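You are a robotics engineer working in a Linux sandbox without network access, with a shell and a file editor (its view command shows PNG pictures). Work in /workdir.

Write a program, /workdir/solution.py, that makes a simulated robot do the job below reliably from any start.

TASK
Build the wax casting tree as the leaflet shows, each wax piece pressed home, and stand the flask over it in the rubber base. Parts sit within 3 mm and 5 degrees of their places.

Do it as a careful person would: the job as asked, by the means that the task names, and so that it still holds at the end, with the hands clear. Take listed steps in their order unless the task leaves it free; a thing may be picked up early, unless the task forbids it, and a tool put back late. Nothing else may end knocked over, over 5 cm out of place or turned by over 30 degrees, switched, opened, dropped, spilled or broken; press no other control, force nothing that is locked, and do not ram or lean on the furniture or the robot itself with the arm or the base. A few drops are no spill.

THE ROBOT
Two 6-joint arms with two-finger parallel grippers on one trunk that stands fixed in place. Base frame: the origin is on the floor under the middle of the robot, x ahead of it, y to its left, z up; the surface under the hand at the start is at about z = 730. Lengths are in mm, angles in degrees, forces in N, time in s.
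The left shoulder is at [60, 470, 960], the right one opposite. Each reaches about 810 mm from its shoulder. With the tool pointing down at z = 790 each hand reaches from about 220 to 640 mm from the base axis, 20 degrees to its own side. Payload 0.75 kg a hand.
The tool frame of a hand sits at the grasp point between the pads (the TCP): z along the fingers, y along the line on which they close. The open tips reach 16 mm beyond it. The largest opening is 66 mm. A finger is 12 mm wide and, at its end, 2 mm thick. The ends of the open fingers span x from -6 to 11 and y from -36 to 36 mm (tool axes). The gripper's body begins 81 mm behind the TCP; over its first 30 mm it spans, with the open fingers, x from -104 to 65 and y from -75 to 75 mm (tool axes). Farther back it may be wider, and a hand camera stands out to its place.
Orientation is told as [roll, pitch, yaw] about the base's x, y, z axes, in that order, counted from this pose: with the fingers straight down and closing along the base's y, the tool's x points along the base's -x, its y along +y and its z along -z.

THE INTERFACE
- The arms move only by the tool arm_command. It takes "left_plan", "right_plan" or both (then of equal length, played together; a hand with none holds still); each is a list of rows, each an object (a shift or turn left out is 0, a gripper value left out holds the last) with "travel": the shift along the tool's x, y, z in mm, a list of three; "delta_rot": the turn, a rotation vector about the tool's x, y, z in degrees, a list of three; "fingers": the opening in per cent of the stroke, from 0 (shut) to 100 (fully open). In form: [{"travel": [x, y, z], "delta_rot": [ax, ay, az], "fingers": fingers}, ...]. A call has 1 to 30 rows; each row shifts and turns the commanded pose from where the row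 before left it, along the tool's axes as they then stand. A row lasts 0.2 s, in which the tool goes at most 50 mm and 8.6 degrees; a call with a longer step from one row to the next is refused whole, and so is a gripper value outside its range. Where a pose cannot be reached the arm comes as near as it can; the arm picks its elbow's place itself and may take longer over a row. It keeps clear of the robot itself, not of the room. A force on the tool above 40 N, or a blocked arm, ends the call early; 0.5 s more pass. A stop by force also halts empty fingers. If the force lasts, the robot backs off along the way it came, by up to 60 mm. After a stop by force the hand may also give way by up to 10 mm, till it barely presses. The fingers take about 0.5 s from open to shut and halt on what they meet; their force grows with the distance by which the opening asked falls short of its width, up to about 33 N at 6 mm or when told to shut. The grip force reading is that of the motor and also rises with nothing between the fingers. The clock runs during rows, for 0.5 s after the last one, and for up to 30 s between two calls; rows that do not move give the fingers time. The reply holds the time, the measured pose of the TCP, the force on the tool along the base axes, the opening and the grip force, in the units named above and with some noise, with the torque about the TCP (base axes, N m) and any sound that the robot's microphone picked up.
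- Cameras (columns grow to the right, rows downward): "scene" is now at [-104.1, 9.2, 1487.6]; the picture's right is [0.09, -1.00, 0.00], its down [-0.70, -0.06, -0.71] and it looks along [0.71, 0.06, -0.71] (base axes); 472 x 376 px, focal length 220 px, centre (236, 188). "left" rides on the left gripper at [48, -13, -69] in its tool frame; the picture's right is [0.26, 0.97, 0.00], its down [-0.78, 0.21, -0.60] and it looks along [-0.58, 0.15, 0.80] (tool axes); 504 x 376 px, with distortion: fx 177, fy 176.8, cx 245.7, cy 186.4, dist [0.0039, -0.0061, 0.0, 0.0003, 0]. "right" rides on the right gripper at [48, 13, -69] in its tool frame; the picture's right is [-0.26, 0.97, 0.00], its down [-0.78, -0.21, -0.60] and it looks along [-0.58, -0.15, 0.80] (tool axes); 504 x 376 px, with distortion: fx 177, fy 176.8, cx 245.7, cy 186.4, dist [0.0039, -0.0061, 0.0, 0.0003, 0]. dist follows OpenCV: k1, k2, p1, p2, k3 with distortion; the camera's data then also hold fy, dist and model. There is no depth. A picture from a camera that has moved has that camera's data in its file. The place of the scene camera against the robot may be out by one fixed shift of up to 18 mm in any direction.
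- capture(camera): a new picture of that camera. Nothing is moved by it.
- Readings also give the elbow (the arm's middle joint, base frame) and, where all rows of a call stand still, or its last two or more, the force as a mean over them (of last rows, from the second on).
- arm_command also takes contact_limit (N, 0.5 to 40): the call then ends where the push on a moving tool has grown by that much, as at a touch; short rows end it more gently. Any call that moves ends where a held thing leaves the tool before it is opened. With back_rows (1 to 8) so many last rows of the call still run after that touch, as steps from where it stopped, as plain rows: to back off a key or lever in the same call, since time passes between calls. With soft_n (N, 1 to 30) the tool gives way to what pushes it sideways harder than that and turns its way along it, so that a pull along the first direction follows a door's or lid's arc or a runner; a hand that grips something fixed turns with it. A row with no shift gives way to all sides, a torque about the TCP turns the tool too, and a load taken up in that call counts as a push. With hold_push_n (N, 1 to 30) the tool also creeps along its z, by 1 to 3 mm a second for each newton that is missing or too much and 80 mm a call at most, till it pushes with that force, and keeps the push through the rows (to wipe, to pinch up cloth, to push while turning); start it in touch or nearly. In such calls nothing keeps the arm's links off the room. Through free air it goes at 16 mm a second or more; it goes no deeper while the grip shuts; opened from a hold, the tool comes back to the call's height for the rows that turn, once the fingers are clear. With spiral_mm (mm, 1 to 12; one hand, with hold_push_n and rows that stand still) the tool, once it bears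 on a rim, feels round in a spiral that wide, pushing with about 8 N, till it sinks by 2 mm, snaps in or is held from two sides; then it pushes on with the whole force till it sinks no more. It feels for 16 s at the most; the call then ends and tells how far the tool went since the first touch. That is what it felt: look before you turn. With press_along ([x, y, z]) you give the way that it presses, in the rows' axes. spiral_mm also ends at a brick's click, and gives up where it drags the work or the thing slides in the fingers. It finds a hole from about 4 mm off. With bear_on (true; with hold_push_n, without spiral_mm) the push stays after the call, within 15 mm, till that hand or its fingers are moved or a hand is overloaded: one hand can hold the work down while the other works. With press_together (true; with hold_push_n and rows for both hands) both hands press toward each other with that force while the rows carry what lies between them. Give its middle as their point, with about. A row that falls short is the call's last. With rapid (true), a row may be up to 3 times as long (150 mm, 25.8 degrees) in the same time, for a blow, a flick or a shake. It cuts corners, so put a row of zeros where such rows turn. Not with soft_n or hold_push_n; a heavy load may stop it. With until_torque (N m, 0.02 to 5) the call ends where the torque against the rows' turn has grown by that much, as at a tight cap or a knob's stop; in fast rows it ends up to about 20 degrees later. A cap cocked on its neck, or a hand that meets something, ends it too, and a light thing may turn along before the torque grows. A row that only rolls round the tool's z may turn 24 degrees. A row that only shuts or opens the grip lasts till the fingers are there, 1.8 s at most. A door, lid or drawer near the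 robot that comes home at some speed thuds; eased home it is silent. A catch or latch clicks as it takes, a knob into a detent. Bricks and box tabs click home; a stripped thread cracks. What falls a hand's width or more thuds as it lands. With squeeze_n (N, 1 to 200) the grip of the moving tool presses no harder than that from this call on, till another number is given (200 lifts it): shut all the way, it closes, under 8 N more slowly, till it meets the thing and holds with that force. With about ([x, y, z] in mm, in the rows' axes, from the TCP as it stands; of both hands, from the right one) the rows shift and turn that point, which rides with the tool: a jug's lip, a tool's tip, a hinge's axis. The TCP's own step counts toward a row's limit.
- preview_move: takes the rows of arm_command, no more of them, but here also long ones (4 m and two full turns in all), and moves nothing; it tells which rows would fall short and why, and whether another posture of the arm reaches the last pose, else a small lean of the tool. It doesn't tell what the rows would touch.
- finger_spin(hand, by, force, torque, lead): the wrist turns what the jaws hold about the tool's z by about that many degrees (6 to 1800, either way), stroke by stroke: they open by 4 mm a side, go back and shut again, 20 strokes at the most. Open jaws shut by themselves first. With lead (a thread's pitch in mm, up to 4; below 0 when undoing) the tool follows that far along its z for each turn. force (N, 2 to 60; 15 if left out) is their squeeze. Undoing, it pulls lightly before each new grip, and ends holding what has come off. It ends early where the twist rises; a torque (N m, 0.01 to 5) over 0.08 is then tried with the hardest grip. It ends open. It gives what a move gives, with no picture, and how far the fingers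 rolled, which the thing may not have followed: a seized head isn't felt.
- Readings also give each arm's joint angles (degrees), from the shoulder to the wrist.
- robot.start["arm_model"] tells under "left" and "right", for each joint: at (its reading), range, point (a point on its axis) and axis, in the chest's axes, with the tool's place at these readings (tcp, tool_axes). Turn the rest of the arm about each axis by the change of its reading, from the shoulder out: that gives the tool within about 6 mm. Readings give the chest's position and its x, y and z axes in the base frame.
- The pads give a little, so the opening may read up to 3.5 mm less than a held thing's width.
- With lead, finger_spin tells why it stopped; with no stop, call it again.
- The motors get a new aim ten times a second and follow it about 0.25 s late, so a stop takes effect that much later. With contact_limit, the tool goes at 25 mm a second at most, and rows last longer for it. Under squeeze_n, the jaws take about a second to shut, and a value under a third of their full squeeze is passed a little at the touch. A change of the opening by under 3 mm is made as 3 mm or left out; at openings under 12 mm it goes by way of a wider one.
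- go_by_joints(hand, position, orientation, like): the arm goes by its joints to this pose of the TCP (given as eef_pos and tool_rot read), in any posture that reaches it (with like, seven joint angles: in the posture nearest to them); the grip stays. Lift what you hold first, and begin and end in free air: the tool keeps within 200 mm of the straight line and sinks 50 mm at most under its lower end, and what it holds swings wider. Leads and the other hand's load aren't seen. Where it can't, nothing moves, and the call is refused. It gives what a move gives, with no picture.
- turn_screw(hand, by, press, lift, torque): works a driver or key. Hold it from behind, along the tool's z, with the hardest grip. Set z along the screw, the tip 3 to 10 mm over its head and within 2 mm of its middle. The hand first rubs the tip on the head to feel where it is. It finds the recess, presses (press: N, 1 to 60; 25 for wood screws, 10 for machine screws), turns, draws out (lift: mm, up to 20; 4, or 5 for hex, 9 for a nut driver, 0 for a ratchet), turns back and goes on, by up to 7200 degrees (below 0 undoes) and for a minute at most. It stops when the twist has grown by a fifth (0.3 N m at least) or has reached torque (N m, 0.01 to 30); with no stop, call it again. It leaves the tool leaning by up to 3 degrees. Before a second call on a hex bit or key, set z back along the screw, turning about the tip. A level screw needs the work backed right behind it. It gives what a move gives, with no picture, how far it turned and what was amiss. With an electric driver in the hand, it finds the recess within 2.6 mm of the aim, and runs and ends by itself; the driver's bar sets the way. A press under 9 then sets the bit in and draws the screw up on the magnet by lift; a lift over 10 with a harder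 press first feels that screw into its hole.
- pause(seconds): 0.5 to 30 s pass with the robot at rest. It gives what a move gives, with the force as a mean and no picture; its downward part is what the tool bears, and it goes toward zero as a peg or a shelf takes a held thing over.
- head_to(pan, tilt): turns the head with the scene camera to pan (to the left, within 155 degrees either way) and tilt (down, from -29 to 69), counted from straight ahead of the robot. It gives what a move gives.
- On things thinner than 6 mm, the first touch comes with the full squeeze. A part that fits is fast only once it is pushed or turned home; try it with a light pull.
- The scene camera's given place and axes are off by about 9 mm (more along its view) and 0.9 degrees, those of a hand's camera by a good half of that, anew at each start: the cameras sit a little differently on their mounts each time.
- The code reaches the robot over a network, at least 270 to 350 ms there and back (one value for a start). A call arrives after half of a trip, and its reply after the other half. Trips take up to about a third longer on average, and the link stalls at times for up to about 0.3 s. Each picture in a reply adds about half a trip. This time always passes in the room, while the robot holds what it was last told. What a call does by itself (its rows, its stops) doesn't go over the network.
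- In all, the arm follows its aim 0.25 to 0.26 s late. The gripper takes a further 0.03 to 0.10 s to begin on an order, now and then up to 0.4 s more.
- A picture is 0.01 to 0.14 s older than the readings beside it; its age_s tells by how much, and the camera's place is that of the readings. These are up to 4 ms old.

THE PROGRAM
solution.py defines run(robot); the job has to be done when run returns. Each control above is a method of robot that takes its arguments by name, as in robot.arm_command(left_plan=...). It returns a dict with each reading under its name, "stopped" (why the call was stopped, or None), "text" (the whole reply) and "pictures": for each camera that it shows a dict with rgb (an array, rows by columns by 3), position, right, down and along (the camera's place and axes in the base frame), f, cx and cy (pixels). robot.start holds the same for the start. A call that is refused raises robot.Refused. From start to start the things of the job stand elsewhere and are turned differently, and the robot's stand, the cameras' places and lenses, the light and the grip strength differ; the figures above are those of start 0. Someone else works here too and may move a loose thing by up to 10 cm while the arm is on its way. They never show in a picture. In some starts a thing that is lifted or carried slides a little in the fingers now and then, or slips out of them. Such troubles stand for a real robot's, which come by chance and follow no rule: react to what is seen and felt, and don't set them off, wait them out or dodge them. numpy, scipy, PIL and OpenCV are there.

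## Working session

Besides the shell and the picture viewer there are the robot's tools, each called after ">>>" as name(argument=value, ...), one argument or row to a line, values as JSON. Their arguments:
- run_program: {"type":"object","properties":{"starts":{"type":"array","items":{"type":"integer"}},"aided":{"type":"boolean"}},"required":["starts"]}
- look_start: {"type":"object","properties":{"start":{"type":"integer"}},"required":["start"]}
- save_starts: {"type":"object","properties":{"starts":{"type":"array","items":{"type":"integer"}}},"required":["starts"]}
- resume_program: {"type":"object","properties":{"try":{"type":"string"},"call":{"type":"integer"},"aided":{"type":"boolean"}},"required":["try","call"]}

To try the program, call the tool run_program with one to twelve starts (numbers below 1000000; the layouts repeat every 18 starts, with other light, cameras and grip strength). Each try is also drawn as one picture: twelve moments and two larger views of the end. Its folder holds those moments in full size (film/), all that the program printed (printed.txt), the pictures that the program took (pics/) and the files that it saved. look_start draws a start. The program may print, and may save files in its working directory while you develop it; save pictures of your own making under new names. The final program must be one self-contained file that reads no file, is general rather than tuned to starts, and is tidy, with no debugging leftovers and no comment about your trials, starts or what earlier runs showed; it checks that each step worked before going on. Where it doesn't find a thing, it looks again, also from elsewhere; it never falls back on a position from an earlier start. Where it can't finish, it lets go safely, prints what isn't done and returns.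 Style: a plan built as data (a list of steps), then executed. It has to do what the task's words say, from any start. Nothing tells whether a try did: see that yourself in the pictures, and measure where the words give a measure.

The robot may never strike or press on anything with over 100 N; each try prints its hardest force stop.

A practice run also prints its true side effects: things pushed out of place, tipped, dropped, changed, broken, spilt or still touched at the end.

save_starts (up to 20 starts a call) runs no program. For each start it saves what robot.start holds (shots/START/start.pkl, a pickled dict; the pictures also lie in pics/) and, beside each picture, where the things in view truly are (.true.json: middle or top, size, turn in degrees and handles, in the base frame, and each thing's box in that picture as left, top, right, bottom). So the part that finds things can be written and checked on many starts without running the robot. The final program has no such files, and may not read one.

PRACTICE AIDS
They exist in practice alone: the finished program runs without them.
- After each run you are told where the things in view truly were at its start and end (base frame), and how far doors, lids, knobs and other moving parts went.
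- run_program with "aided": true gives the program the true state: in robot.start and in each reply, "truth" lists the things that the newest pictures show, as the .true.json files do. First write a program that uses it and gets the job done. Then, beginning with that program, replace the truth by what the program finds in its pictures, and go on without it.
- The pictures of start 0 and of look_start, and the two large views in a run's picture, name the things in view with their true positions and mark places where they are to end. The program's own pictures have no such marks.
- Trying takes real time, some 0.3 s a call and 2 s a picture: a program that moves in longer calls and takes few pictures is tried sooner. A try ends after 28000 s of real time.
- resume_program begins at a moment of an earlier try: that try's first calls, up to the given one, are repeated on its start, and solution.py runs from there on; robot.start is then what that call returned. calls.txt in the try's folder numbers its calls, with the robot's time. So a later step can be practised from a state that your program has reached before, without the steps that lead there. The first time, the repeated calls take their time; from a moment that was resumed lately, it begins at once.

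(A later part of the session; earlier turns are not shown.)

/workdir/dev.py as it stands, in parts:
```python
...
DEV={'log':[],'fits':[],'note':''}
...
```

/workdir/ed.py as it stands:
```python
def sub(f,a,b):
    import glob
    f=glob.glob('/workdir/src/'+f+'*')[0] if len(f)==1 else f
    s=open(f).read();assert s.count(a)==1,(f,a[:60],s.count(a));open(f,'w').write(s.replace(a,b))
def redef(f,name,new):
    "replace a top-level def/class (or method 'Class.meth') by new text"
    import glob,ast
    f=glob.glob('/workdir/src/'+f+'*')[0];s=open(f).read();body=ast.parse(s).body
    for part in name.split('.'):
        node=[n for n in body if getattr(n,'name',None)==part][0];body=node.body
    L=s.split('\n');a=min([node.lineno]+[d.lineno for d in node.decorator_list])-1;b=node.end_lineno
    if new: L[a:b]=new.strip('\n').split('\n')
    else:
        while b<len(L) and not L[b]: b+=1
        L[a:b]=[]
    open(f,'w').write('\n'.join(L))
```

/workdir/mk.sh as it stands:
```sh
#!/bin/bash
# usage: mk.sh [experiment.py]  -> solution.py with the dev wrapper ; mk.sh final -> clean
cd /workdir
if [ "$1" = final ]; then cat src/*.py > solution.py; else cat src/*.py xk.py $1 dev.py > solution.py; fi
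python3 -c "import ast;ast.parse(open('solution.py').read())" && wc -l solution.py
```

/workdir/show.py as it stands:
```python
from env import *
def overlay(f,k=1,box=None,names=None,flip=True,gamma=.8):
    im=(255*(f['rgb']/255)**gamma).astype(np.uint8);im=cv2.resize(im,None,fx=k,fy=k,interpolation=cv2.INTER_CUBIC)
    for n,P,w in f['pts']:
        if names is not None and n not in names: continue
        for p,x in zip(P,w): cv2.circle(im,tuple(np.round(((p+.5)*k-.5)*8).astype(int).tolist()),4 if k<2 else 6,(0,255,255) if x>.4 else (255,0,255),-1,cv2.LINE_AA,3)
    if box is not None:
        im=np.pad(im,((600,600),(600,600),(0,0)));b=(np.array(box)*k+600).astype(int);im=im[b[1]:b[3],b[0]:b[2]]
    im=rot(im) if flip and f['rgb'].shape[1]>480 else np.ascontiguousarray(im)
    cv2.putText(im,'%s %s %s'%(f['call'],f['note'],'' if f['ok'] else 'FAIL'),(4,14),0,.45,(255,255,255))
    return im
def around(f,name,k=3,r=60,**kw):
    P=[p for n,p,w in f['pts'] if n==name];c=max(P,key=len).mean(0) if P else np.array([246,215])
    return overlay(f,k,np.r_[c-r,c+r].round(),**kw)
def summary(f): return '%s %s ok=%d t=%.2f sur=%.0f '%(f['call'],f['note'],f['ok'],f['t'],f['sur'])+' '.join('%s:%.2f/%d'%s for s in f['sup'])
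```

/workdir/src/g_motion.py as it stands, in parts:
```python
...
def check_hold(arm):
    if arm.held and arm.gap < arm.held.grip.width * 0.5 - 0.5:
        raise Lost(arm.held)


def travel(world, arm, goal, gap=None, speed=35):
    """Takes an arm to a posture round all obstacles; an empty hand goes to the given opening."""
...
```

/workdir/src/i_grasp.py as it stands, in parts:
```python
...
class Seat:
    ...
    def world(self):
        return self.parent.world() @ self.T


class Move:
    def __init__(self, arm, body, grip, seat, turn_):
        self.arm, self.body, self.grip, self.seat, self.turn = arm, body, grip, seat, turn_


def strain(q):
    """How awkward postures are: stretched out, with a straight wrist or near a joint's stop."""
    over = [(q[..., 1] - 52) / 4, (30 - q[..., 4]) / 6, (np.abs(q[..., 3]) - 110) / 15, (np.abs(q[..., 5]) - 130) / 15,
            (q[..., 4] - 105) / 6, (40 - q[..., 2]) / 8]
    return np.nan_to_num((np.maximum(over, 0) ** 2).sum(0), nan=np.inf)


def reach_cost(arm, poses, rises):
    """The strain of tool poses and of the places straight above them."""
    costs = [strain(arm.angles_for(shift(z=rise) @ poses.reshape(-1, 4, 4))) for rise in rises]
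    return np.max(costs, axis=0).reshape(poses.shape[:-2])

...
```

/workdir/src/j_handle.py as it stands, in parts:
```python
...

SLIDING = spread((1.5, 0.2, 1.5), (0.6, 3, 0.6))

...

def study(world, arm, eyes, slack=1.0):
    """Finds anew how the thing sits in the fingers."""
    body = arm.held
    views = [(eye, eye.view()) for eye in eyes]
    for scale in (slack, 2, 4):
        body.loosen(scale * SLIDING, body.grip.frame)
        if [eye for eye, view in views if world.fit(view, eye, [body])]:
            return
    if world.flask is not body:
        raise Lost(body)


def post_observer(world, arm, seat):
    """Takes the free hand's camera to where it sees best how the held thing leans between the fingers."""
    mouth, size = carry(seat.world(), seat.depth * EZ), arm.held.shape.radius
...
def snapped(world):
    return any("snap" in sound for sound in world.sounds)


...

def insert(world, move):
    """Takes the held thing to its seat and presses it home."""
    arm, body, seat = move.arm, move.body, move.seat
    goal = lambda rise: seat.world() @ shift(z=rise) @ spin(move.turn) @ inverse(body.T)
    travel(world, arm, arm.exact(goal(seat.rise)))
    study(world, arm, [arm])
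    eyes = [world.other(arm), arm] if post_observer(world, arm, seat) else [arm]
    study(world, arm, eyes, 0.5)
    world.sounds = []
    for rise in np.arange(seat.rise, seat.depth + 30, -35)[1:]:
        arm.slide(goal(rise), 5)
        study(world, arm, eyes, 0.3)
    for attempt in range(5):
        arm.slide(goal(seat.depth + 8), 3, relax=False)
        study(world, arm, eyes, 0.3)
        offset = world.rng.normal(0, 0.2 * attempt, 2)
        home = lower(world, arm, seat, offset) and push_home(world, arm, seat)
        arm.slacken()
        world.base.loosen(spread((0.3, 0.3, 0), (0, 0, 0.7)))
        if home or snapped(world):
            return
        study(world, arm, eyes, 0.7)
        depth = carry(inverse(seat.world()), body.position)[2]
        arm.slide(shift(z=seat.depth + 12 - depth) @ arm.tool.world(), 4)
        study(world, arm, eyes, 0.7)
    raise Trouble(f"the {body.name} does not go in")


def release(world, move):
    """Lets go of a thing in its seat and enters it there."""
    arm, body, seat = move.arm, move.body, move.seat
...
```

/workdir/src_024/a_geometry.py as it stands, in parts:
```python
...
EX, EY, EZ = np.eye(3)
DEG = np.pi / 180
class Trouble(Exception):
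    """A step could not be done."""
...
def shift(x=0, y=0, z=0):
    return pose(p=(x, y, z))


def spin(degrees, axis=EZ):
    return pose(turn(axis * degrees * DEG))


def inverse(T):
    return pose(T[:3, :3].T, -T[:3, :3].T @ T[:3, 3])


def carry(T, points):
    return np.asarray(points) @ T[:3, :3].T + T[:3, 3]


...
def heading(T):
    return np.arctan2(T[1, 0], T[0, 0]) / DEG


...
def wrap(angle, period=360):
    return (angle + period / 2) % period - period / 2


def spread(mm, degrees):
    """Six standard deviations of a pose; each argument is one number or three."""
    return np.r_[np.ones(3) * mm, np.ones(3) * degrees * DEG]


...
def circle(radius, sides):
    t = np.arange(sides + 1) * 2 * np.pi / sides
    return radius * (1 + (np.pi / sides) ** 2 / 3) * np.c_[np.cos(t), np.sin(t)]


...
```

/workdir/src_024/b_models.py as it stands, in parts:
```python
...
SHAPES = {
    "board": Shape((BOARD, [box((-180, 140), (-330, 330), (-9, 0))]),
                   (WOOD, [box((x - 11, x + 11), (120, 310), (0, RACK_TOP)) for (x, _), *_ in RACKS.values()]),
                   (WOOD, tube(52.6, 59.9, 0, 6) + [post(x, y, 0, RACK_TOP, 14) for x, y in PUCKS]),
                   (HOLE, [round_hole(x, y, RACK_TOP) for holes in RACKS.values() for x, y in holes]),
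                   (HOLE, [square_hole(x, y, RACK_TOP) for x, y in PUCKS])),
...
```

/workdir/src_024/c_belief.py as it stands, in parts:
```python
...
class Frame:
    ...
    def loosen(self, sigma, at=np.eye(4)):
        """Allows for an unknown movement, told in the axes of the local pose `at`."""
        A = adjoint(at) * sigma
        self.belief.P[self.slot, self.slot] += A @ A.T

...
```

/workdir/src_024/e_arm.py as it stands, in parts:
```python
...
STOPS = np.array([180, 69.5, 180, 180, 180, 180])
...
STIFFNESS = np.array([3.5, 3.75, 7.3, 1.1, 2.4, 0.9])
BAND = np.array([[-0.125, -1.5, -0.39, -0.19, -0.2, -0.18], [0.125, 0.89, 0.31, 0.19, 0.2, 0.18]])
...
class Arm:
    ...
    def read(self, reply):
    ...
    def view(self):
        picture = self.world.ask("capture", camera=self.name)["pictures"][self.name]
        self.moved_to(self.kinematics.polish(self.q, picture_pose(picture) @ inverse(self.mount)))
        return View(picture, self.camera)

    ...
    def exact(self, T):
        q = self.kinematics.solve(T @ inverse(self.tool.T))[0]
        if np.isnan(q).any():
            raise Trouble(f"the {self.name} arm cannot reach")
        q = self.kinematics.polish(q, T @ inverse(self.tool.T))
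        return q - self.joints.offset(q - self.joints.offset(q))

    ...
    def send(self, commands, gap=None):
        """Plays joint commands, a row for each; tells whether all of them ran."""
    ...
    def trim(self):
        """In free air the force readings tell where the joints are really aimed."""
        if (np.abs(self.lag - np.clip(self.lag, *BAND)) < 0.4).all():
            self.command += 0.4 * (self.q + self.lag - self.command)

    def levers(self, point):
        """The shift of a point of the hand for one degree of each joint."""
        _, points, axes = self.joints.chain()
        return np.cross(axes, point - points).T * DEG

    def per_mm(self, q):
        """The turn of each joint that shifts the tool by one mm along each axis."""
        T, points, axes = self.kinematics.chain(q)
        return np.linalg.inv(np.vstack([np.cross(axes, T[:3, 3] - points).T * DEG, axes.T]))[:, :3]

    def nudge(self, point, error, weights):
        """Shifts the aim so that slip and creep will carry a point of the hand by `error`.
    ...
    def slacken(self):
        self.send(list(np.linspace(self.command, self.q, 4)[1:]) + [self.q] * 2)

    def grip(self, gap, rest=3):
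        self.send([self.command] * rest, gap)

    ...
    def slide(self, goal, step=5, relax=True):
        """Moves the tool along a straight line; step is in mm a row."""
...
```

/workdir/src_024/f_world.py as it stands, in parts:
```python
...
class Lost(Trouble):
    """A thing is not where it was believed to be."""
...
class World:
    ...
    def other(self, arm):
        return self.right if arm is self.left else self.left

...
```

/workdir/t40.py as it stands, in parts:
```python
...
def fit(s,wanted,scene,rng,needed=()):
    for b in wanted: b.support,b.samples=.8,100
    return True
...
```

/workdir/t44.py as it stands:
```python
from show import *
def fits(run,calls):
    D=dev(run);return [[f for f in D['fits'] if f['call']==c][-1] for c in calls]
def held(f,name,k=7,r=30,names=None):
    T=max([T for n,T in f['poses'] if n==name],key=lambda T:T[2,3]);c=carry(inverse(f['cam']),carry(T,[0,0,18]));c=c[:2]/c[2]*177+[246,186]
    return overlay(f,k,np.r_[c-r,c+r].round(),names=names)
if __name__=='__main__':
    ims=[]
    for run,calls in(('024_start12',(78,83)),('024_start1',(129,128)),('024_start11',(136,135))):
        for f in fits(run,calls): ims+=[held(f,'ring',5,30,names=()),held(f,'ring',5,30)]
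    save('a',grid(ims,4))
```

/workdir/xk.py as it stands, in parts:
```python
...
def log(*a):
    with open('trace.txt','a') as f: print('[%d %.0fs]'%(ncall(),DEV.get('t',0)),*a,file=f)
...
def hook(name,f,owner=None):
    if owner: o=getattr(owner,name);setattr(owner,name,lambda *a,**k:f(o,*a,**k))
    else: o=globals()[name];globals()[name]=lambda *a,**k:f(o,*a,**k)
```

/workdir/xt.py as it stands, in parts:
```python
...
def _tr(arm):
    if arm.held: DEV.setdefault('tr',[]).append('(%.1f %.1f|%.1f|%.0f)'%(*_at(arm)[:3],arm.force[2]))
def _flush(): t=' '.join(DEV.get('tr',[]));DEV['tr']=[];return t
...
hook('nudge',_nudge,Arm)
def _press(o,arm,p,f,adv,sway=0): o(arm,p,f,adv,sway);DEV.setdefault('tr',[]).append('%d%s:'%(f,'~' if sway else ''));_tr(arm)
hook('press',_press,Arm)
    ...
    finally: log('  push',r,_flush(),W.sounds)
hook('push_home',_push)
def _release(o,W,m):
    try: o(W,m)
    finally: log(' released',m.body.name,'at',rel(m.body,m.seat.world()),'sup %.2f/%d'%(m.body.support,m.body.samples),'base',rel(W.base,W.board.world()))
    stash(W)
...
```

```bash
cd /workdir; export OMP_NUM_THREADS=1 OPENBLAS_NUM_THREADS=1; python3 - <<'E'
from ed import *
redef('i','Move','''
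class Move:
    """An arm takes a thing by a grip to a seat, where it stands at one of the seat's turns."""

    def __init__(self, arm, body, grip, seat, turn_):
        self.arm, self.body, self.grip, self.seat, self.turn = arm, body, grip, seat, turn_

    def goal(self, rise):
        """The tool's pose with the held thing upright, so far above its seat."""
        return self.seat.world() @ shift(z=rise) @ spin(self.turn) @ inverse(self.body.T)

    def miss(self):
        """How far the foot of the thing is beside and above its seat."""
        x, y, z = carry(inverse(self.seat.world()), self.body.position)
        return np.hypot(x, y), z
''')
redef('e','Arm.press','''
    def press(self, goal, point, force, sway=0):
        """Aims at a pose such that a point of the hand bears straight down, wiggling by sway (mm) to free it."""
        goal = self.exact(goal)
        torques = self.levers(point).T @ (-force * EZ) / DEG / 1000
        aim = goal + torques / STIFFNESS + np.clip((goal - self.q) * 5, *BAND)
        wiggle = np.vstack([circle(0.5 * sway, 5), circle(sway, 5)[1:]]) if sway else np.zeros((1, 2))
        aims = [aim + self.per_mm(aim)[:, :2] @ side for side in wiggle]
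        self.send([np.minimum(q, STOPS) for q in [(self.command + aim) / 2, *aims, aim, aim]])
''')
sub('j',"SLIDING = spread((1.5, 0.2, 1.5), (0.6, 3, 0.6))","SLIDING = spread((1, 0.2, 1), (0.5, 2, 0.5))")
redef('j','study','''
def study(world, arm, eyes, slack=1.0):
    """Finds anew how the thing sits in the fingers, allowing for ever larger slides."""
    body, found = arm.held, False
    views = [(eye, eye.view()) for eye in eyes]
    for scale in (slack, 2.5, 6):
        body.loosen(scale * SLIDING, body.grip.frame)
        supports = [(world.fit(view, eye, [body]), body.support, body.samples) for eye, view in views]
        found = any(fits for fits, _, _ in supports)
        if found and all(support > 0.5 or samples < 40 for _, support, samples in supports):
            return
    if not found and world.flask is not body:
        raise Lost(body)
''')
redef('j','lower','''
def lower(move, offset):
    """Feels the held thing down to the mouth of its seat; tells whether it got there in line."""
    arm, seat = move.arm, move.seat
    for _ in range(14):
        error = carry(seat.world(), [*offset, seat.depth]) - arm.held.position
        height, aside = -error[2], np.hypot(*error[:2])
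        if height < 0.2:
            return aside < 2
        error[2] = np.clip(-1 - height, -2.5, 0) if aside < 0.7 + 0.2 * height else np.clip(2 - height, -2, 1)
        arm.nudge(arm.held.position, error, np.array([1, 1, 0.7]))
        check_hold(arm)
        if height > 2:
            arm.trim()
    return height < 1.5
''')
redef('j','push_home','''
def enter(move):
    """Wiggles the thing down into its seat with a light push; tells whether it went in."""
    for force, sway in ((4, 2.5), (4, 3.5), (5, 4)):
        move.arm.press(move.goal(move.miss()[1] - 2), move.body.position, force, sway)
        check_hold(move.arm)
        aside, height = move.miss()
        if height < 2.5 or aside > 3:
            break
    return -3 < height < 2.5 and aside < 4


def press_home(world, move):
    """Presses ever harder, as long as the thing stays in line, until it snaps."""
    for force in range(8, 25, 4):
        aside, height = move.miss()
        if snapped(world) or aside > 4.5 or height < -3.5:
            return
        move.arm.press(move.goal(height - 0.7), move.body.position, force)
        check_hold(move.arm)
''')
redef('j','insert','''
def insert(world, move):
    """Takes the held thing to its seat and presses it home."""
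    arm, seat = move.arm, move.seat
    travel(world, arm, arm.exact(move.goal(seat.rise)))
    eyes = [world.other(arm), arm] if post_observer(world, arm, seat) else [arm]
    study(world, arm, eyes)
    world.sounds, inside = [], False
    for rise in np.arange(seat.rise, seat.depth + 30, -35)[1:]:
        arm.slide(move.goal(rise), 5)
        study(world, arm, eyes, 0.3)
    for attempt in range(6):
        if not inside:
            arm.slide(move.goal(seat.depth + 9), 3, relax=False)
            study(world, arm, eyes, 0.3)
            inside = lower(move, world.rng.normal(0, 0.2 * attempt, 2)) and enter(move)
        if inside and seat.snaps:
            press_home(world, move)
        arm.slacken()
        world.base.loosen(spread((0.3, 0.3, 0), (0, 0, 0.7)))
        if snapped(world) or inside and not seat.snaps:
            return
        study(world, arm, eyes, 1.5)
        aside, height = move.miss()
        inside = aside < 2.5 and abs(height) < 3
        if not inside:
            arm.slide(shift(z=seat.depth + 12 - height) @ arm.tool.world(), 4)
            study(world, arm, eyes)
    raise Trouble(f"the {move.body.name} does not go in")
''')
s=open('xt.py').read()
a=s.index('def _press(');b=s.index('def _release(')
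s=s[:a]+'''def _press(o,arm,g,p,f,sway=0): o(arm,g,p,f,sway);DEV.setdefault('tr',[]).append('%d%s:'%(f,'~' if sway else ''));_tr(arm)
hook('press',_press,Arm)
def _lower(o,m,*a):
    _tr(m.arm);r=None
    try: r=o(m,*a);return r
    finally: log('  lower',r,_flush())
hook('lower',_lower)
def _enter(o,m):
    r=None
    try: r=o(m);return r
    finally: log('  enter',r,_flush(),DEV['W'].sounds)
hook('enter',_enter)
def _push(o,W,m):
    try: o(W,m)
    finally: log('  push',_flush(),W.sounds)
hook('press_home',_push)
'''+s[b:]
open('xt.py','w').write(s)
E
python3 t40.py 0 | cut -c1-200; ./mk.sh xt.py
```

```text
0 cpu 17 sim 732 calls 214 pics 112 Lred t35 s43 b42 o5,-192,207; TURN 0; Lring t42 s45 b43 o-142,-25,75; Lring t42 s46 b46 o-136,-51,48; Lring t42 s39 b40 o-146,-21,41; Lring t42 s40 b43 o-138,-19,47
1975 solution.py
```

```bash
cd /workdir; ls runs | tail -3; wc -l solution.py; grep -n "FLASK_ONLY=\|^RESUME" xt.py
```

```text
024_start26
024_start32
024_start7
1975 solution.py
2:RESUME=None
4:FLASK_ONLY=(26,32)
```

>>> run_program(
  starts=[26,12,1,32],
  aided=true,
)

```text
start 26: the program ran to its end; ended at 317 s after 78 calls; force stops 0; side effects: none; picture: runs/025_start26/film.png
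truly, at the start (base frame, mm): steel casting flask middle [479.0, -251.0, 809.0], turned -164.0 degrees; red wax tier middle [314.0, -204.0, 762.0], turned -125.0 degrees; green wax tier middle [297.0, -40.0, 766.0], turned 145.0 degrees; beeswax ring middle [360.0, 260.0, 762.0], turned -90.0 degrees; beeswax ring middle [360.0, 210.0, 762.0], turned -90.0 degrees; beeswax ring middle [360.0, 160.0, 762.0], turned -90.0 degrees; beeswax ring middle [360.0, 110.0, 762.0], turned -90.0 degrees; beeswax leaf middle [450.0, 260.0, 765.0], turned -90.0 degrees; beeswax leaf middle [450.0, 210.0, 765.0], turned -90.0 degrees; beeswax leaf middle [450.0, 160.0, 765.0], turned -90.0 degrees; beeswax leaf middle [450.0, 110.0, 765.0], turned -90.0 degrees; beeswax fan middle [540.0, 160.0, 764.0], turned -90.0 degrees; rubber sprue base middle [470.0, -30.0, 750.0], turned -90.0 degrees; casting kit board middle [450.0, -30.0, 741.0], turned -90.0 degrees
truly, at the end (base frame, mm): steel casting flask middle [471.0, -32.0, 817.0], turned 147.0 degrees; red wax tier middle [314.0, -204.0, 762.0], turned -125.0 degrees; green wax tier middle [297.0, -40.0, 766.0], turned 145.0 degrees; beeswax leaf middle [450.0, 160.0, 765.0], turned -90.0 degrees; beeswax leaf middle [450.0, 110.0, 765.0], turned -90.0 degrees; beeswax fan middle [540.0, 160.0, 764.0], turned -90.0 degrees; striped cloth middle [465.0, 463.0, 757.0], its own corners [[564.0, 511.0, 748.0], [596.0, 466.0, 744.0], [375.0, 345.0, 730.0], [369.0, 514.0, 730.0]], 29% lying open; cloth box middle [400.0, 815.0, 755.0], turned -90.0 degrees
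Done: find the board.
Done: find the tiers and the flask.
Done: stand the flask in the base.
Done: take the hands clear.

start 12: the program ran to its end; ended at 1510 s after 432 calls; force stops 0; side effects: flask is still touched; picture: runs/025_start12/film.png
truly, at the start (base frame, mm): steel casting flask middle [464.0, -207.0, 809.0], turned 14.0 degrees; red wax tier middle [333.0, -1.0, 762.0], turned -168.0 degrees; green wax tier middle [451.0, -351.0, 766.0], turned -56.0 degrees; beeswax ring middle [360.0, 260.0, 762.0], turned -90.0 degrees; beeswax ring middle [360.0, 210.0, 762.0], turned -90.0 degrees; beeswax ring middle [360.0, 160.0, 762.0], turned -90.0 degrees; beeswax ring middle [360.0, 110.0, 762.0], turned -90.0 degrees; beeswax leaf middle [450.0, 260.0, 765.0], turned -90.0 degrees; beeswax leaf middle [450.0, 210.0, 765.0], turned -90.0 degrees; beeswax leaf middle [450.0, 160.0, 765.0], turned -90.0 degrees; beeswax leaf middle [450.0, 110.0, 765.0], turned -90.0 degrees; rubber sprue base middle [470.0, -30.0, 750.0], turned -90.0 degrees; casting kit board middle [450.0, -30.0, 741.0], turned -90.0 degrees; striped cloth middle [465.0, 463.0, 757.0], its own corners [[564.0, 511.0, 748.0], [596.0, 466.0, 744.0], [375.0, 345.0, 730.0], [369.0, 514.0, 730.0]], 29% lying open
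truly, at the end (base frame, mm): steel casting flask middle [463.0, -34.0, 835.0], turned -30.0 degrees; red wax tier middle [469.0, -31.0, 774.0], turned 178.0 degrees; green wax tier middle [469.0, -31.0, 814.0], turned -92.0 degrees; beeswax ring middle [468.0, -58.0, 790.0], turned -89.0 degrees; beeswax ring middle [496.0, -32.0, 790.0], turned -90.0 degrees; beeswax ring middle [442.0, -30.0, 790.0], turned -90.0 degrees; beeswax ring middle [470.0, -4.0, 790.0], turned -90.0 degrees; beeswax leaf middle [486.0, -49.0, 840.0], turned -94.0 degrees; beeswax leaf middle [487.0, -14.0, 840.0], turned -95.0 degrees; beeswax leaf middle [452.0, -13.0, 840.0], turned -95.0 degrees; beeswax fan middle [469.0, -31.0, 852.0], turned -93.0 degrees; casting kit board middle [450.0, -30.0, 741.0], turned -90.0 degrees; rubber sprue base middle [469.0, -31.0, 750.0], turned -89.0 degrees; casting tree leaflet middle [728.0, -30.0, 863.0], turned -90.0 degrees
Done: find the board.
Done: find the tiers and the flask.
  ! call 51 None ['heard: snap']
Done: press the red tier into the base.
Done: bring the cups within reach.
  ! call 97 None ['heard: snap']
  ! call 126 None ['heard: snap']
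  ! call 152 None ['heard: snap']
  ! call 180 None ['heard: snap']
Done: press the rings into the red cups.
  ! call 210 None ['heard: snap']
Done: press the green tier into the red one.
  ! call 240 None ['heard: snap']
  ! call 270 None ['heard: snap']
  ! call 298 None ['heard: snap']
  ! call 324 None ['heard: snap']
Done: press the leaves into the green cups.
  ! call 350 None ['heard: snap']
Done: press the fan into the top.
Done: leave the tree square to the board.
Trying again: the flask does not go in.
Trying again: the right arm cannot reach.
Trying again: the right arm cannot reach.
Trying again: the right arm cannot reach.
Trying again: the right arm cannot reach.
Trying again: the right arm cannot reach.
Giving up: the right arm cannot reach. Not done: stand the flask in the base; take the hands clear.

start 1: the program ran to its end; ended at 1395 s after 415 calls; force stops 0; side effects: none; picture: runs/025_start1/film.png
truly, at the start (base frame, mm): steel casting flask middle [462.0, -238.0, 809.0], turned 41.0 degrees; red wax tier middle [290.0, -183.0, 760.0], turned 120.0 degrees; green wax tier middle [369.0, -350.0, 766.0], turned 89.0 degrees; beeswax ring middle [310.0, 210.0, 762.0], turned -90.0 degrees; beeswax ring middle [310.0, 160.0, 762.0], turned -90.0 degrees; beeswax ring middle [310.0, 110.0, 762.0], turned -90.0 degrees; beeswax ring middle [310.0, 60.0, 762.0], turned -90.0 degrees; beeswax leaf middle [400.0, 210.0, 765.0], turned -90.0 degrees; beeswax leaf middle [400.0, 160.0, 765.0], turned -90.0 degrees; beeswax leaf middle [400.0, 110.0, 765.0], turned -90.0 degrees; beeswax leaf middle [400.0, 60.0, 765.0], turned -90.0 degrees; beeswax fan middle [490.0, 110.0, 764.0], turned -90.0 degrees; rubber sprue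 base middle [420.0, -80.0, 750.0], turned -90.0 degrees; casting kit board middle [400.0, -80.0, 741.0], turned -90.0 degrees; striped cloth middle [415.0, 413.0, 757.0], its own corners [[514.0, 461.0, 748.0], [546.0, 416.0, 744.0], [325.0, 295.0, 730.0], [319.0, 464.0, 730.0]], 29% lying open; casting tree leaflet middle [681.0, -134.0, 863.0], turned -90.0 degrees
truly, at the end (base frame, mm): steel casting flask middle [418.0, -82.0, 817.0], turned 88.0 degrees; red wax tier middle [419.0, -81.0, 774.0], turned 89.0 degrees; green wax tier middle [419.0, -81.0, 814.0], turned -91.0 degrees; beeswax ring middle [419.0, -108.0, 790.0], turned -90.0 degrees; beeswax ring middle [446.0, -81.0, 790.0], turned -89.0 degrees; beeswax ring middle [392.0, -80.0, 790.0], turned -89.0 degrees; beeswax ring middle [419.0, -54.0, 790.0], turned -92.0 degrees; beeswax leaf middle [401.0, -98.0, 840.0], turned -95.0 degrees; beeswax leaf middle [436.0, -99.0, 840.0], turned -94.0 degrees; beeswax leaf middle [437.0, -63.0, 840.0], turned -96.0 degrees; beeswax leaf middle [402.0, -63.0, 840.0], turned -92.0 degrees; beeswax fan middle [419.0, -81.0, 852.0], turned -94.0 degrees; casting kit board middle [400.0, -80.0, 741.0], turned -90.0 degrees; rubber sprue base middle [419.0, -81.0, 750.0], turned -90.0 degrees; casting tree leaflet middle [681.0, -134.0, 863.0], turned -90.0 degrees
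Done: find the board.
Done: find the tiers and the flask.
  ! call 55 None ['heard: snap']
Done: press the red tier into the base.
Done: bring the cups within reach.
  ! call 88 None ['heard: snap']
  ! call 114 None ['heard: snap']
  ! call 145 None ['heard: snap']
  ! call 173 None ['heard: snap']
Done: press the rings into the red cups.
  ! call 202 None ['heard: snap']
Done: press the green tier into the red one.
  ! call 232 None ['heard: snap']
  ! call 261 None ['heard: snap']
  ! call 290 None ['heard: snap']
  ! call 321 None ['heard: snap']
Done: press the leaves into the green cups.
  ! call 351 None ['heard: snap']
Done: press the fan into the top.
Done: leave the tree square to the board.
  ! call 370 None ["left hand out of reach, approached as far as the arm can: row 7 (row 7: the arm would meet the robot's body; short by 12.0 mm and 1.0 degrees)"]
Done: stand the flask in the base.
Giving up: the left arm finds no free way. Not done: take the hands clear.

start 32: the program ran to its end; ended at 265 s after 76 calls; force stops 0; side effects: none; picture: runs/025_start32/film.png
truly, at the start (base frame, mm): steel casting flask middle [489.0, -310.0, 809.0], turned 134.0 degrees; red wax tier middle [299.0, -233.0, 762.0], turned -68.0 degrees; green wax tier middle [304.0, -41.0, 766.0], turned 33.0 degrees; beeswax ring middle [310.0, 260.0, 762.0], turned -90.0 degrees; beeswax ring middle [310.0, 210.0, 762.0], turned -90.0 degrees; beeswax ring middle [310.0, 160.0, 762.0], turned -90.0 degrees; beeswax ring middle [310.0, 110.0, 762.0], turned -90.0 degrees; beeswax leaf middle [400.0, 260.0, 765.0], turned -90.0 degrees; beeswax leaf middle [400.0, 210.0, 765.0], turned -90.0 degrees; beeswax leaf middle [400.0, 160.0, 765.0],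 turned -90.0 degrees; beeswax leaf middle [400.0, 110.0, 765.0], turned -90.0 degrees; beeswax fan middle [490.0, 160.0, 764.0], turned -90.0 degrees; rubber sprue base middle [420.0, -30.0, 750.0], turned -90.0 degrees; casting kit board middle [400.0, -30.0, 741.0], turned -90.0 degrees; casting tree leaflet middle [675.0, -45.0, 863.0], turned -90.0 degrees
truly, at the end (base frame, mm): steel casting flask middle [420.0, -31.0, 817.0], turned 121.0 degrees; red wax tier middle [283.0, -237.0, 759.0], turned -56.0 degrees; green wax tier middle [304.0, -41.0, 766.0], turned 33.0 degrees; beeswax leaf middle [400.0, 110.0, 765.0], turned -90.0 degrees; striped cloth middle [415.0, 463.0, 757.0], its own corners [[514.0, 511.0, 748.0], [546.0, 466.0, 744.0], [325.0, 345.0, 730.0], [319.0, 514.0, 730.0]], 29% lying open; cloth box middle [350.0, 815.0, 755.0], turned -90.0 degrees; cedar lid middle [597.0, 815.0, 748.0], turned -90.0 degrees
Done: find the board.
Done: find the tiers and the flask.
Done: stand the flask in the base.
Done: take the hands clear.
```

```bash
cd /workdir; grep -v "confirm\|STASH\|shut\|held" runs/025_start12/trace.txt | cut -c1-300 | sed -n '/step 6/,$p' | head -90
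```

```text
[214 658s] === step 6 press the leaves into the green cups cpu 207
[214 658s] PICK left leaf at [-20.  290.3   5.1] tilt 42 askew 0 to [-17.7 -17.7  31.5]  cpu 207
[227 698s]   study [(227, 1, 3)] sup 0.70/83 at [-13.4 304.8 -49.6  -1.4   0.    7.9] sd [1.07 1.57 1.24] slip [-0.5  0.  -0.6 -0.8 -0.9  0.6]
[230 719s]   observer True [-137.  -37.   33.] own [-7. 99. 96.]
[232 719s]   study [(231, 1, 5), (232, 1, 6)] sup 0.88/88 at [-0.3  0.3 28.6  1.2 -0.5  0.1] sd [0.25 0.19 0.16] slip [-0.1  0.  -0.8 -0.5 -0.5  1. ]
[235 731s]   study [(234, 1, 5), (235, 1, 4)] sup 0.89/81 at [ 0.   2.  12.5  1.6 -0.3  0.8] sd [0.2  0.15 0.14] slip [ 0.2 -0.  -0.7 -0.2  0.1  1.9]
[237 743s]   lower True (0.0 2.0|12.5|4) (0.1 0.8|9.7|1) (0.1 0.5|8.7|1)
[238 747s]   enter True 4~: (-0.5 1.7|1.8|3) []
[240 750s]   push 8: (0.6 0.2|0.5|11) 12: (0.3 0.2|-0.6|13) ['snap']
[244 757s]  released leaf at [-0.  -0.   0.  -0.   0.   1.2] sup 0.93/161 base [-1.3  0.  -0.   0.   0.1 -1.4]
[244 757s] PICK left leaf at [-20.1 240.2   5.2] tilt 42 askew 0 to [ 17.7 -17.7  31.5]  cpu 240
[255 790s]   study [(255, 1, 3)] sup 0.74/84 at [-45.  255.4 -46.9  -1.8   0.4   7.7] sd [0.71 1.53 0.76] slip [-0.3  0.1 -0.6 -0.7 -2.   0.7]
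[257 802s]   observer True [-110.  -49.   47.] own [ -8.  99. 100.]
[259 802s]   study [(258, 1, 10), (259, 1, 6)] sup 0.82/88 at [-1.4  2.3 30.2  2.4  0.  -0.4] sd [0.23 0.19 0.13] slip [ 0.2  0.1 -0.8 -0.7 -0.5  0.6]
[262 814s]   study [(261, 1, 5), (262, 1, 6)] sup 0.87/87 at [-0.6  0.6 13.4  0.4 -0.2 -0.4] sd [0.19 0.16 0.12] slip [ 0.6  0.1 -1.  -0.7 -0.5  0.4]
[267 832s]   lower True (-0.6 0.6|13.4|-2) (1.6 0.4|13.6|-0) (-0.4 0.9|10.2|-2) (-0.6 0.1|10.7|-1) (0.1 -0.8|10.1|-0) (-0.6 -0.2|7.8|0)
[268 836s]   enter True 4~: (0.7 0.3|0.4|8) []
[270 839s]   push 8: (0.6 0.4|0.5|6) 12: (0.8 0.5|-0.8|14) ['snap']
[274 846s]  released leaf at [-0.1 -0.   0.1  0.1 -0.1  2.6] sup 0.95/159 base [-1.3  0.1 -0.   0.   0.1 -1. ]
[274 846s] PICK left leaf at [-20.1 190.1   5.3] tilt 42 askew 0 to [17.7 17.7 31.5]  cpu 275
[283 878s]   study [(283, 1, 3)] sup 0.76/89 at [-43.7 171.5 -49.1  -0.7  -0.1   8.3] sd [0.56 1.55 0.66] slip [-1.5 -0.1 -1.1 -0.2 -0.7  0.2]
[285 890s]   observer True [-114.  -45.   34.] own [-7. 98. 96.]
[287 890s]   study [(286, 1, 10), (287, 1, 4)] sup 0.87/41 at [ 1.3  1.  28.6  0.4  0.1  0.5] sd [0.27 0.17 0.13] slip [-1.6  0.  -1.3 -0.2 -0.6  0.2]
[290 901s]   study [(289, 1, 5), (290, 1, 2)] sup 0.75/60 at [ 1.6  2.  17.   0.3  0.3 -0.1] sd [0.23 0.15 0.12] slip [-1.4  0.1 -1.1 -0.5 -0.4 -0.1]
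[293 915s]   lower True (1.6 2.0|17.0|4) (0.4 1.6|13.3|3) (0.1 -0.5|12.0|4) (-0.0 0.2|8.6|2)
[295 922s]   enter True 4~: (0.9 1.5|6.5|-1) 4~: (1.0 1.0|1.1|6) []
[298 928s]   push 8: (1.3 0.6|0.9|9) 12: (1.3 0.8|0.7|11) 16: (1.6 1.0|-0.3|17) ['snap']
[302 934s]  released leaf at [-0.1 -0.1  0.1  0.2 -0.3  1.6] sup 0.89/123 base [-0.5  0.2 -0.   0.   0.1  0.2]
[302 934s] PICK left leaf at [-20.  139.8   5.3] tilt 42 askew 0 to [-17.7  17.7  31.5]  cpu 309
[312 968s]   study [(312, 1, 2)] sup 0.77/87 at [ -4.2 120.4 -49.6  -2.6  -0.5   6.5] sd [0.41 1.52 0.65] slip [-0.5 -0.1 -1.3 -0.3 -2.   0.2]
[314 978s]   observer True [-109.  -31.   50.] own [ -9. 100.  99.]
[316 978s]   study [(315, 1, 15), (316, 1, 5)] sup 0.75/43 at [-1.2  2.8 29.5  3.4 -0.8  1.6] sd [0.23 0.15 0.14] slip [-0.2 -0.  -1.1  0.3  0.8  2. ]
[319 988s]   study [(318, 1, 6), (319, 1, 3)] sup 0.82/45 at [ 0.8 -0.5 16.   0.4 -0.4  0.2] sd [0.19 0.15 0.14] slip [ 0.1 -0.  -0.7  0.5  1.   2.2]
[321 999s]   lower True (0.8 -0.5|16.0|4) (0.0 0.5|11.3|1) (0.1 0.1|8.8|3)
[322 1003s]   enter True 4~: (-1.1 2.1|2.1|2) []
[324 1006s]   push 8: (-0.6 0.8|0.9|12) 12: (-0.4 0.3|-0.3|14) ['snap']
[328 1013s]  released leaf at [-0.  -0.1  0.1  0.2 -0.1 -0.5] sup 0.92/136 base [-0.9  0.6 -0.   0.   0.1 -1.1]
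[328 1013s] === step 7 press the fan into the top cpu 341
[328 1013s] PICK left fan at [ 69.9 190.1   6. ] tilt 37 askew 0 to [ 0.   0.  44.5]  cpu 341
[338 1045s]   study [(338, 1, 2)] sup 0.84/83 at [ 64.2 191.5 -61.8  -1.5   0.1   6.7] sd [0.55 1.48 0.74] slip [-0.7 -0.2 -1.4  0.  -0.7 -0.2]
[340 1058s]   observer True [-123.  -54.   50.] own [ -8.  96. 110.]
[342 1058s]   study [(341, 1, 13), (342, 1, 14)] sup 0.87/83 at [-0.2  1.1 32.1  1.3 -0.1 -0.3] sd [0.23 0.22 0.16] slip [ 0.1 -0.2 -1.5  0.1 -0.2 -0.3]
[345 1066s]   study [(344, 1, 20), (345, 1, 6)] sup 0.72/76 at [ 0.3  0.1 16.9 -0.4 -0.   0.5] sd [0.2  0.24 0.16] slip [ 0.5 -0.3 -0.7  0.4 -0.9  0.1]
[348 1076s]   lower True (0.3 0.1|16.9|4) (-0.1 0.4|14.1|1) (-0.2 0.5|11.3|1) (-0.3 -1.0|9.2|0)
[350 1084s]   enter True 4~: (-0.0 0.1|2.8|4) 4~: (0.7 -1.6|1.4|14) ['snap']
[350 1084s]   push  ['snap']
[354 1090s]  released fan at [-0.1 -0.   0.   0.1 -0.1  2.7] sup 0.84/115 base [-0.9  0.1 -0.   0.   0.1 -0.8]
[354 1090s] === step 8 leave the tree square to the board cpu 368
[354 1090s] === step 9 stand the flask in the base cpu 368
[354 1090s] PICK right flask at [  -6.2 -176.9    0.3] tilt 20 askew 0 to [ 0.  0. 10.]  cpu 368
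[365 1138s]   study [(365, 0, 5), (365, 0, 6), (365, 0, 2)] sup 0.32/143 at [-83.5 160.6  10.4   0.3  -0.7  45.1] sd [ 8.06 31.64  7.09] slip [-0.9  0.   0.5 -0.   0.2  0.2]
[368 1170s]   observer True [-172.   52.   60.] own [-82. -27. 322.]
[370 1170s]   study [(369, 0, 3), (370, 1, 2), (369, 0, 5), (370, 1, 3), (369, 0, 4), (370, 1, 0)] sup 0.53/194 at [  9.    5.  130.5   1.6  -3.9  -0.3] sd [0.32 0.4  0.44] slip [-0.6 -0.3  0.2  3.6  0.3  0.3]
[373 1193s]   study [(372, 0, 3), (373, 1, 1)] sup 0.50/204 at [ 1.2  2.8 95.3  1.1 -0.5 -0.2] sd [0.31 0.39 0.44] slip [-0.6 -0.2  0.3  3.6  0.2  0.3]
[376 1204s]   study [(375, 1, 1), (376, 1, 2), (375, 1, 1), (376, 1, 1), (375, 1, 1), (376, 1, 4)] sup 0.59/222 at [ 2.1  3.1 65.4  0.9 -0.6 -1.1] sd [0.22 0.2  0.15] slip [ 0.2 -0.4  0.3  3.9  0.1 -0.8]
[379 1237s]   study [(378, 1, 4), (379, 1, 4)] sup 0.64/228 at [ 1.   5.9  8.5  1.5 -0.5 -0. ] sd [0.2  0.15 0.15] slip [ 0.1 -0.3  0.2  4.1  0.7 -0.7]
[379 1237s]   lower False (1.0 5.9|8.5|7)
[382 1252s]   study [(381, 1, 3), (382, 1, 2)] sup 0.65/230 at [ 0.9  6.3  8.8  1.7 -0.3  0.1] sd [0.22 0.18 0.15] slip [ 0.1 -0.2 -0.1  3.9  0.9 -0.4]
[385 1268s]   study [(384, 1, 2), (385, 1, 8)] sup 0.57/245 at [ 2.5  8.8 13.6  2.3 -0.3  0.9] sd [0.21 0.17 0.15] slip [-0.1 -0.2  0.1  3.5  0.7 -0. ]
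[388 1284s]   study [(387, 1, 4), (388, 1, 2)] sup 0.65/245 at [ 1.3  4.2  9.3  1.1 -0.5 -0. ] sd [0.19 0.15 0.14] slip [-0.2 -0.2  0.2  3.6  0.6 -0.2]
[388 1284s]   lower False (1.3 4.2|9.3|-3)
[391 1299s]   study [(390, 1, 2), (391, 1, 3)] sup 0.59/240 at [ 2.   5.7  8.9  1.2 -0.7  0.1] sd [0.22 0.17 0.15] slip [-0.3 -0.3  0.2  3.6  0.7 -0.4]
[394 1315s]   study [(393, 1, 3), (394, 1, 12)] sup 0.60/255 at [ 2.8  7.2 10.5  0.5 -0.5  1.1] sd [0.2  0.15 0.15] slip [-0.2 -0.2 -0.2  3.3 -1.4  0.3]
[397 1334s]   study [(396, 1, 5), (397, 1, 9)] sup 0.61/248 at [ 3.1  7.   9.1  1.3 -0.6 -0.2] sd [0.19 0.15 0.14] slip [-0.3 -0.2 -0.1  3.7 -1.4  0.1]
[397 1334s]   lower False (3.1 7.0|9.1|-3)
[400 1350s]   study [(399, 1, 2), (400, 1, 1)] sup 0.65/245 at [ 3.4  5.5  9.   1.3 -0.6 -1.4] sd [0.21 0.16 0.15] slip [-0.1 -0.3  0.   3.7 -1.4 -0.2]
[403 1367s]   study [(402, 1, 1), (403, 1, 4)] sup 0.58/251 at [ 2.7  6.7 16.1  1.1 -0.4 -1.4] sd [0.19 0.15 0.15] slip [-0.2 -0.2  0.   3.3 -2.2  0.1]
[406 1384s]   study [(405, 1, 1), (406, 1, 3)] sup 0.70/243 at [ 2.5  3.2 12.2  0.5 -0.6 -0.4] sd [0.18 0.14 0.14] slip [-0.2 -0.3 -0.1  3.3 -2.2  0.1]
[408 1400s]   lower False (2.5 3.2|12.2|-2) (-0.5 0.7|12.4|-1) (-0.2 1.4|9.5|-1)
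[411 1401s]   study [(410, 1, 3), (411, 1, 3)] sup 0.66/224 at [ 1.1  2.2  8.8 -0.1 -0.1 -1. ] sd [0.22 0.17 0.15] slip [-0.2 -0.1  0.2  2.6 -2.2  0.1]
[414 1417s]   study [(413, 1, 4), (414, 1, 6)] sup 0.61/203 at [ 1.6  2.8 10.6 -1.3  0.2 -0.3] sd [0.19 0.16 0.15] slip [-0.4 -0.1 -0.1  1.9 -4.8  0.6]
[417 1432s]   study [(416, 1, 2), (417, 1, 5)] sup 0.69/211 at [ 3.3  2.7  9.4  0.5 -0.3  0. ] sd [0.19 0.14 0.15] slip [-0.4 -0.  -0.1  1.6 -5.3  0.5]
[417 1432s]   lower False (3.3 2.7|9.4|-5)
[420 1448s]   study [(419, 1, 2), (420, 1, 6)] sup 0.63/200 at [ 3.3  2.1  8.1  0.6 -0.8 -0.2] sd [0.21 0.17 0.15] slip [-0.3 -0.1  0.   2.2 -4.9  0.1]
[423 1464s]   study [(422, 1, 2), (423, 1, 4)] sup 0.63/217 at [ 5.2  5.7 12.8  1.2 -1.1  0.2] sd [0.2  0.16 0.15] slip [-0.5 -0.   0.   2.  -5.1  0.6]
[426 1480s]   study [(425, 1, 1), (426, 1, 5)] sup 0.55/223 at [ 1.1  5.8  9.1  1.1 -0.4 -0.2] sd [0.19 0.14 0.14] slip [-0.4 -0.  -0.   2.3 -5.1  0.5]
[426 1480s]   lower False (1.1 5.8|9.1|-3)
[429 1494s]   study [(428, 1, 0), (429, 1, 2)] sup 0.58/210 at [ 3.2  6.   8.9  0.9 -0.7  0.1] sd [0.22 0.17 0.15] slip [-0.4 -0.  -0.1  2.3 -5.1  0.4]
[432 1509s]   study [(431, 1, 3), (432, 1, 5)] sup 0.59/220 at [ 4.9  5.5 15.  -0.3 -0.9  1.2] sd [0.19 0.15 0.15] slip [-0.8  0.  -0.   2.  -7.2  1.1]
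[432 1509s]   TROUBLE the flask does not go in
[432 1509s]   TROUBLE the right arm cannot reach
[432 1509s]   TROUBLE the right arm cannot reach
[432 1509s]   TROUBLE the right arm cannot reach
[432 1509s]   TROUBLE the right arm cannot reach
[432 1509s]   TROUBLE the right arm cannot reach
```

View /workdir/runs/025_start12/film.png

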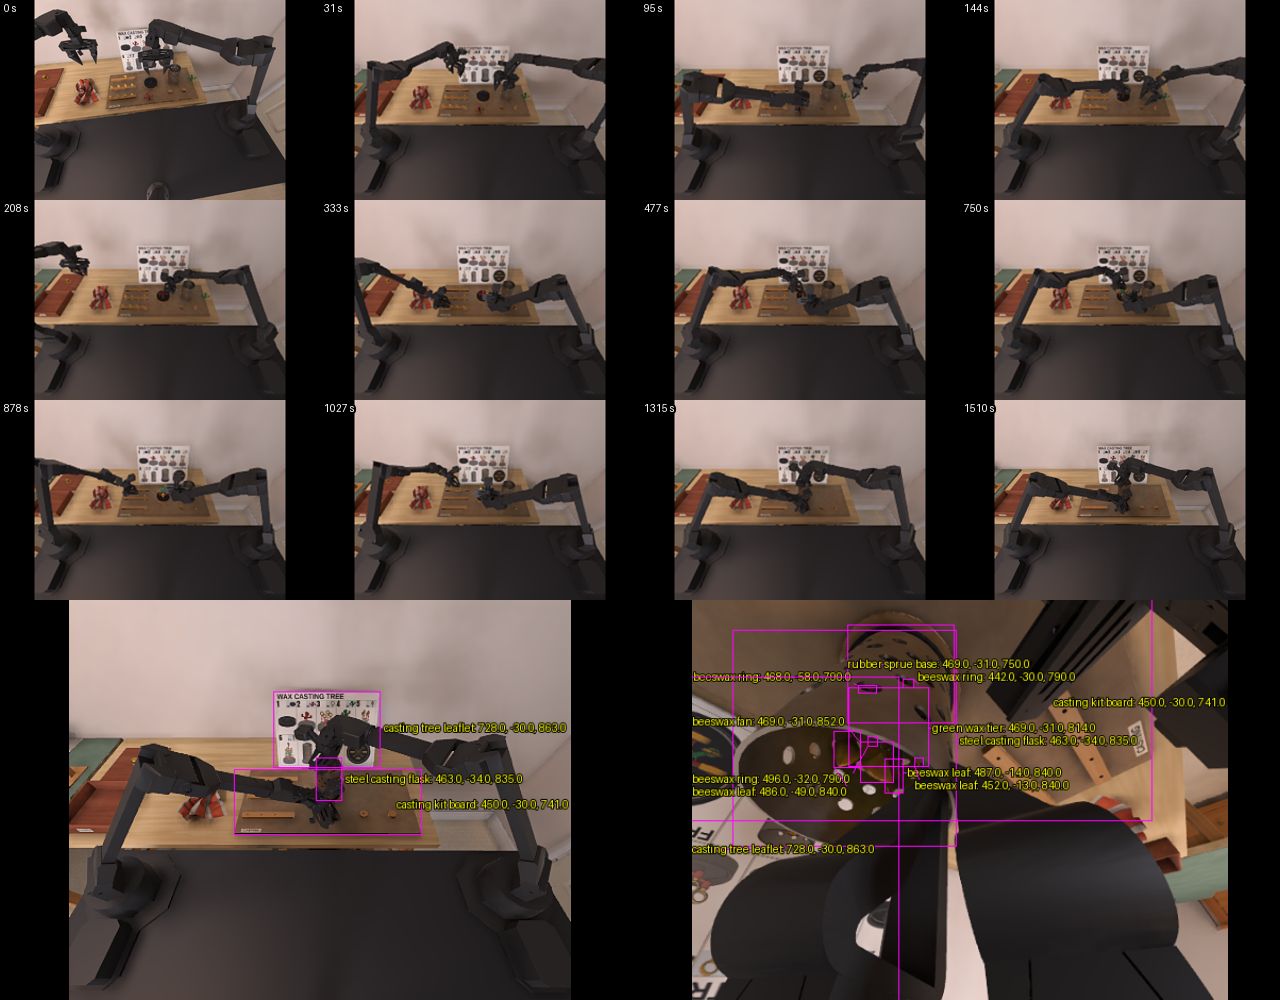

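```bash
cd /workdir; export OMP_NUM_THREADS=1 OPENBLAS_NUM_THREADS=1; grep -n "" runs/025_start12/trace.txt | sed -n '/step 6/,+8p' | cut -c1-200; cat > t54.py <<'E'
from t44 import *
def cmp(run,name,lo,hi,near):
    D=dev(run)
    for f in D['fits']:
        if lo<=f['call']<=hi:
            tr=[t for t in D['log'][f['call']][2].get('truth',[]) if name in t['name']]
            k=near;T=[T for n,T in f['poses'] if n==name][k];c=carry(T,SHAPES[name].middle)
            if not tr: continue
            t=min(tr,key=lambda t:np.linalg.norm(t['centre']-c));F=[T for n,T in f['poses'] if n=='finger'][0]
            print(f['call'],f['note'],list(D['log'][f['call']][2]['pictures']),'est yaw %.1f'%wrap(heading(T),180),'board %.1f'%heading(f['poses'][0][1]),'tool %.1f'%wrap(np.degrees(np.arctan2(F[1,1],F[0,1])),180),'true',t.get('yaw'),t.get('tilt'),(c-t['centre']).round(1))
if __name__=='__main__':
    cmp('025_start12','leaf',170,244,0)
E
python3 t54.py
```

```text
114:[214 658s] === step 6 press the leaves into the green cups cpu 207
115:[214 658s] PICK left leaf at [-20.  290.3   5.1] tilt 42 askew 0 to [-17.7 -17.7  31.5]  cpu 207
116:[217 672s]   confirm leaf sup 0.76/152 moved [-0.1 -0.   0.   0.   0.   0.5] sur 5
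117:[219 678s]   confirm leaf sup 0.65/161 moved [-0.1  0.   0.1 -0.  -0.   0.1] sur 3
118:[221 684s]   confirm leaf sup 0.94/149 moved [ 0.   0.  -0.   0.1  0.2  0.3] sur 9
119:[225 695s]  shut: off [-0.4  0.2 -0.2 -0.4 -0.6  0.5] gap 3.8 F [5. 0. 2.]
120:[227 698s]   study [(227, 1, 3)] sup 0.70/83 at [-13.4 304.8 -49.6  -1.4   0.    7.9] sd [1.07 1.57 1.24] slip [-0.5  0.  -0.6 -0.8 -0.9  0.6]
121:[227 698s]  held: gap 3.8 slip [-0.5  0.  -0.6 -0.8 -0.9  0.6] F [ 2. -1. -0.]
122:[230 719s]   observer True [-137.  -37.   33.] own [-7. 99. 96.]
170 study ['left'] est yaw 4.0 board 0.0 tool -3.6 true -90.0 0 [-280.6  291.5  -92.6]
172 study ['right'] est yaw 4.0 board 0.0 tool -2.0 true -90.0 0 [-280.6  291.4  -92.6]
173 study ['left'] est yaw 4.0 board 0.0 tool -2.0 true -90.0 0 [-280.6  291.4  -92.6]
184 confirm ['left'] est yaw 4.0 board 0.0 tool -1.5 true -90.0 0 [-280.6  291.4  -92.6]
188 confirm ['right'] est yaw 4.0 board 0.0 tool -88.5 true -90.0 0 [-280.7  291.3  -92.6]
190 confirm ['right'] est yaw 4.0 board 0.0 tool -88.5 true -90.0 0 [-280.6  291.4  -92.6]
192 confirm ['right'] est yaw 4.0 board 0.0 tool -88.5 true -90.0 0 [-280.6  291.3  -92.7]
198 study ['right'] est yaw 4.0 board 0.0 tool -88.5 true -90.0 0 [-280.6  291.3  -92.7]
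202 study ['left'] est yaw 4.0 board 0.0 tool 77.7 true -90.0 0 [ -2.7 151.3   5.4]
203 study ['right'] est yaw 4.0 board 0.0 tool 77.8 true -90.0 0 [ -2.7 151.3   5.3]
205 study ['left'] est yaw 4.0 board 0.0 tool 77.9 true -90.0 0 [ -2.7 151.3   5.3]
206 study ['right'] est yaw 4.0 board 0.0 tool 77.9 true -90.0 0 [ -2.7 151.3   5.3]
214 confirm ['right'] est yaw 4.0 board 0.0 tool 77.8 true -90.0 0 [ -2.7 151.3   5.3]
217 confirm ['left'] est yaw 4.5 board 0.0 tool 4.1 true -90.0 0 [-2.8  1.3  5.3]
219 confirm ['left'] est yaw 4.6 board 0.0 tool 4.4 true -90.0 0 [-2.9  1.3  5.4]
221 confirm ['left'] est yaw 4.8 board 0.0 tool 5.0 true -90.0 0 [-2.8  1.3  5.3]
227 study ['left'] est yaw 5.4 board 0.0 tool 4.8 true -89.0 1 [-3.2  1.   4.9]
231 study ['right'] est yaw -2.4 board 0.0 tool -3.4 true -96.0 2 [-3.1  1.4  5.4]
232 study ['left'] est yaw -2.4 board 0.0 tool -3.4 true -96.0 2 [-3.3  1.3  5.4]
234 study ['right'] est yaw -1.8 board 0.0 tool -3.6 true -96.0 2 [-3.7  1.8  5.3]
235 study ['left'] est yaw -1.7 board 0.0 tool -3.6 true -96.0 2 [-3.7  1.9  5.2]
244 confirm ['left'] est yaw -1.3 board 0.0 tool -4.5 true -96.0 0 [-3.7  1.4  5.8]
```

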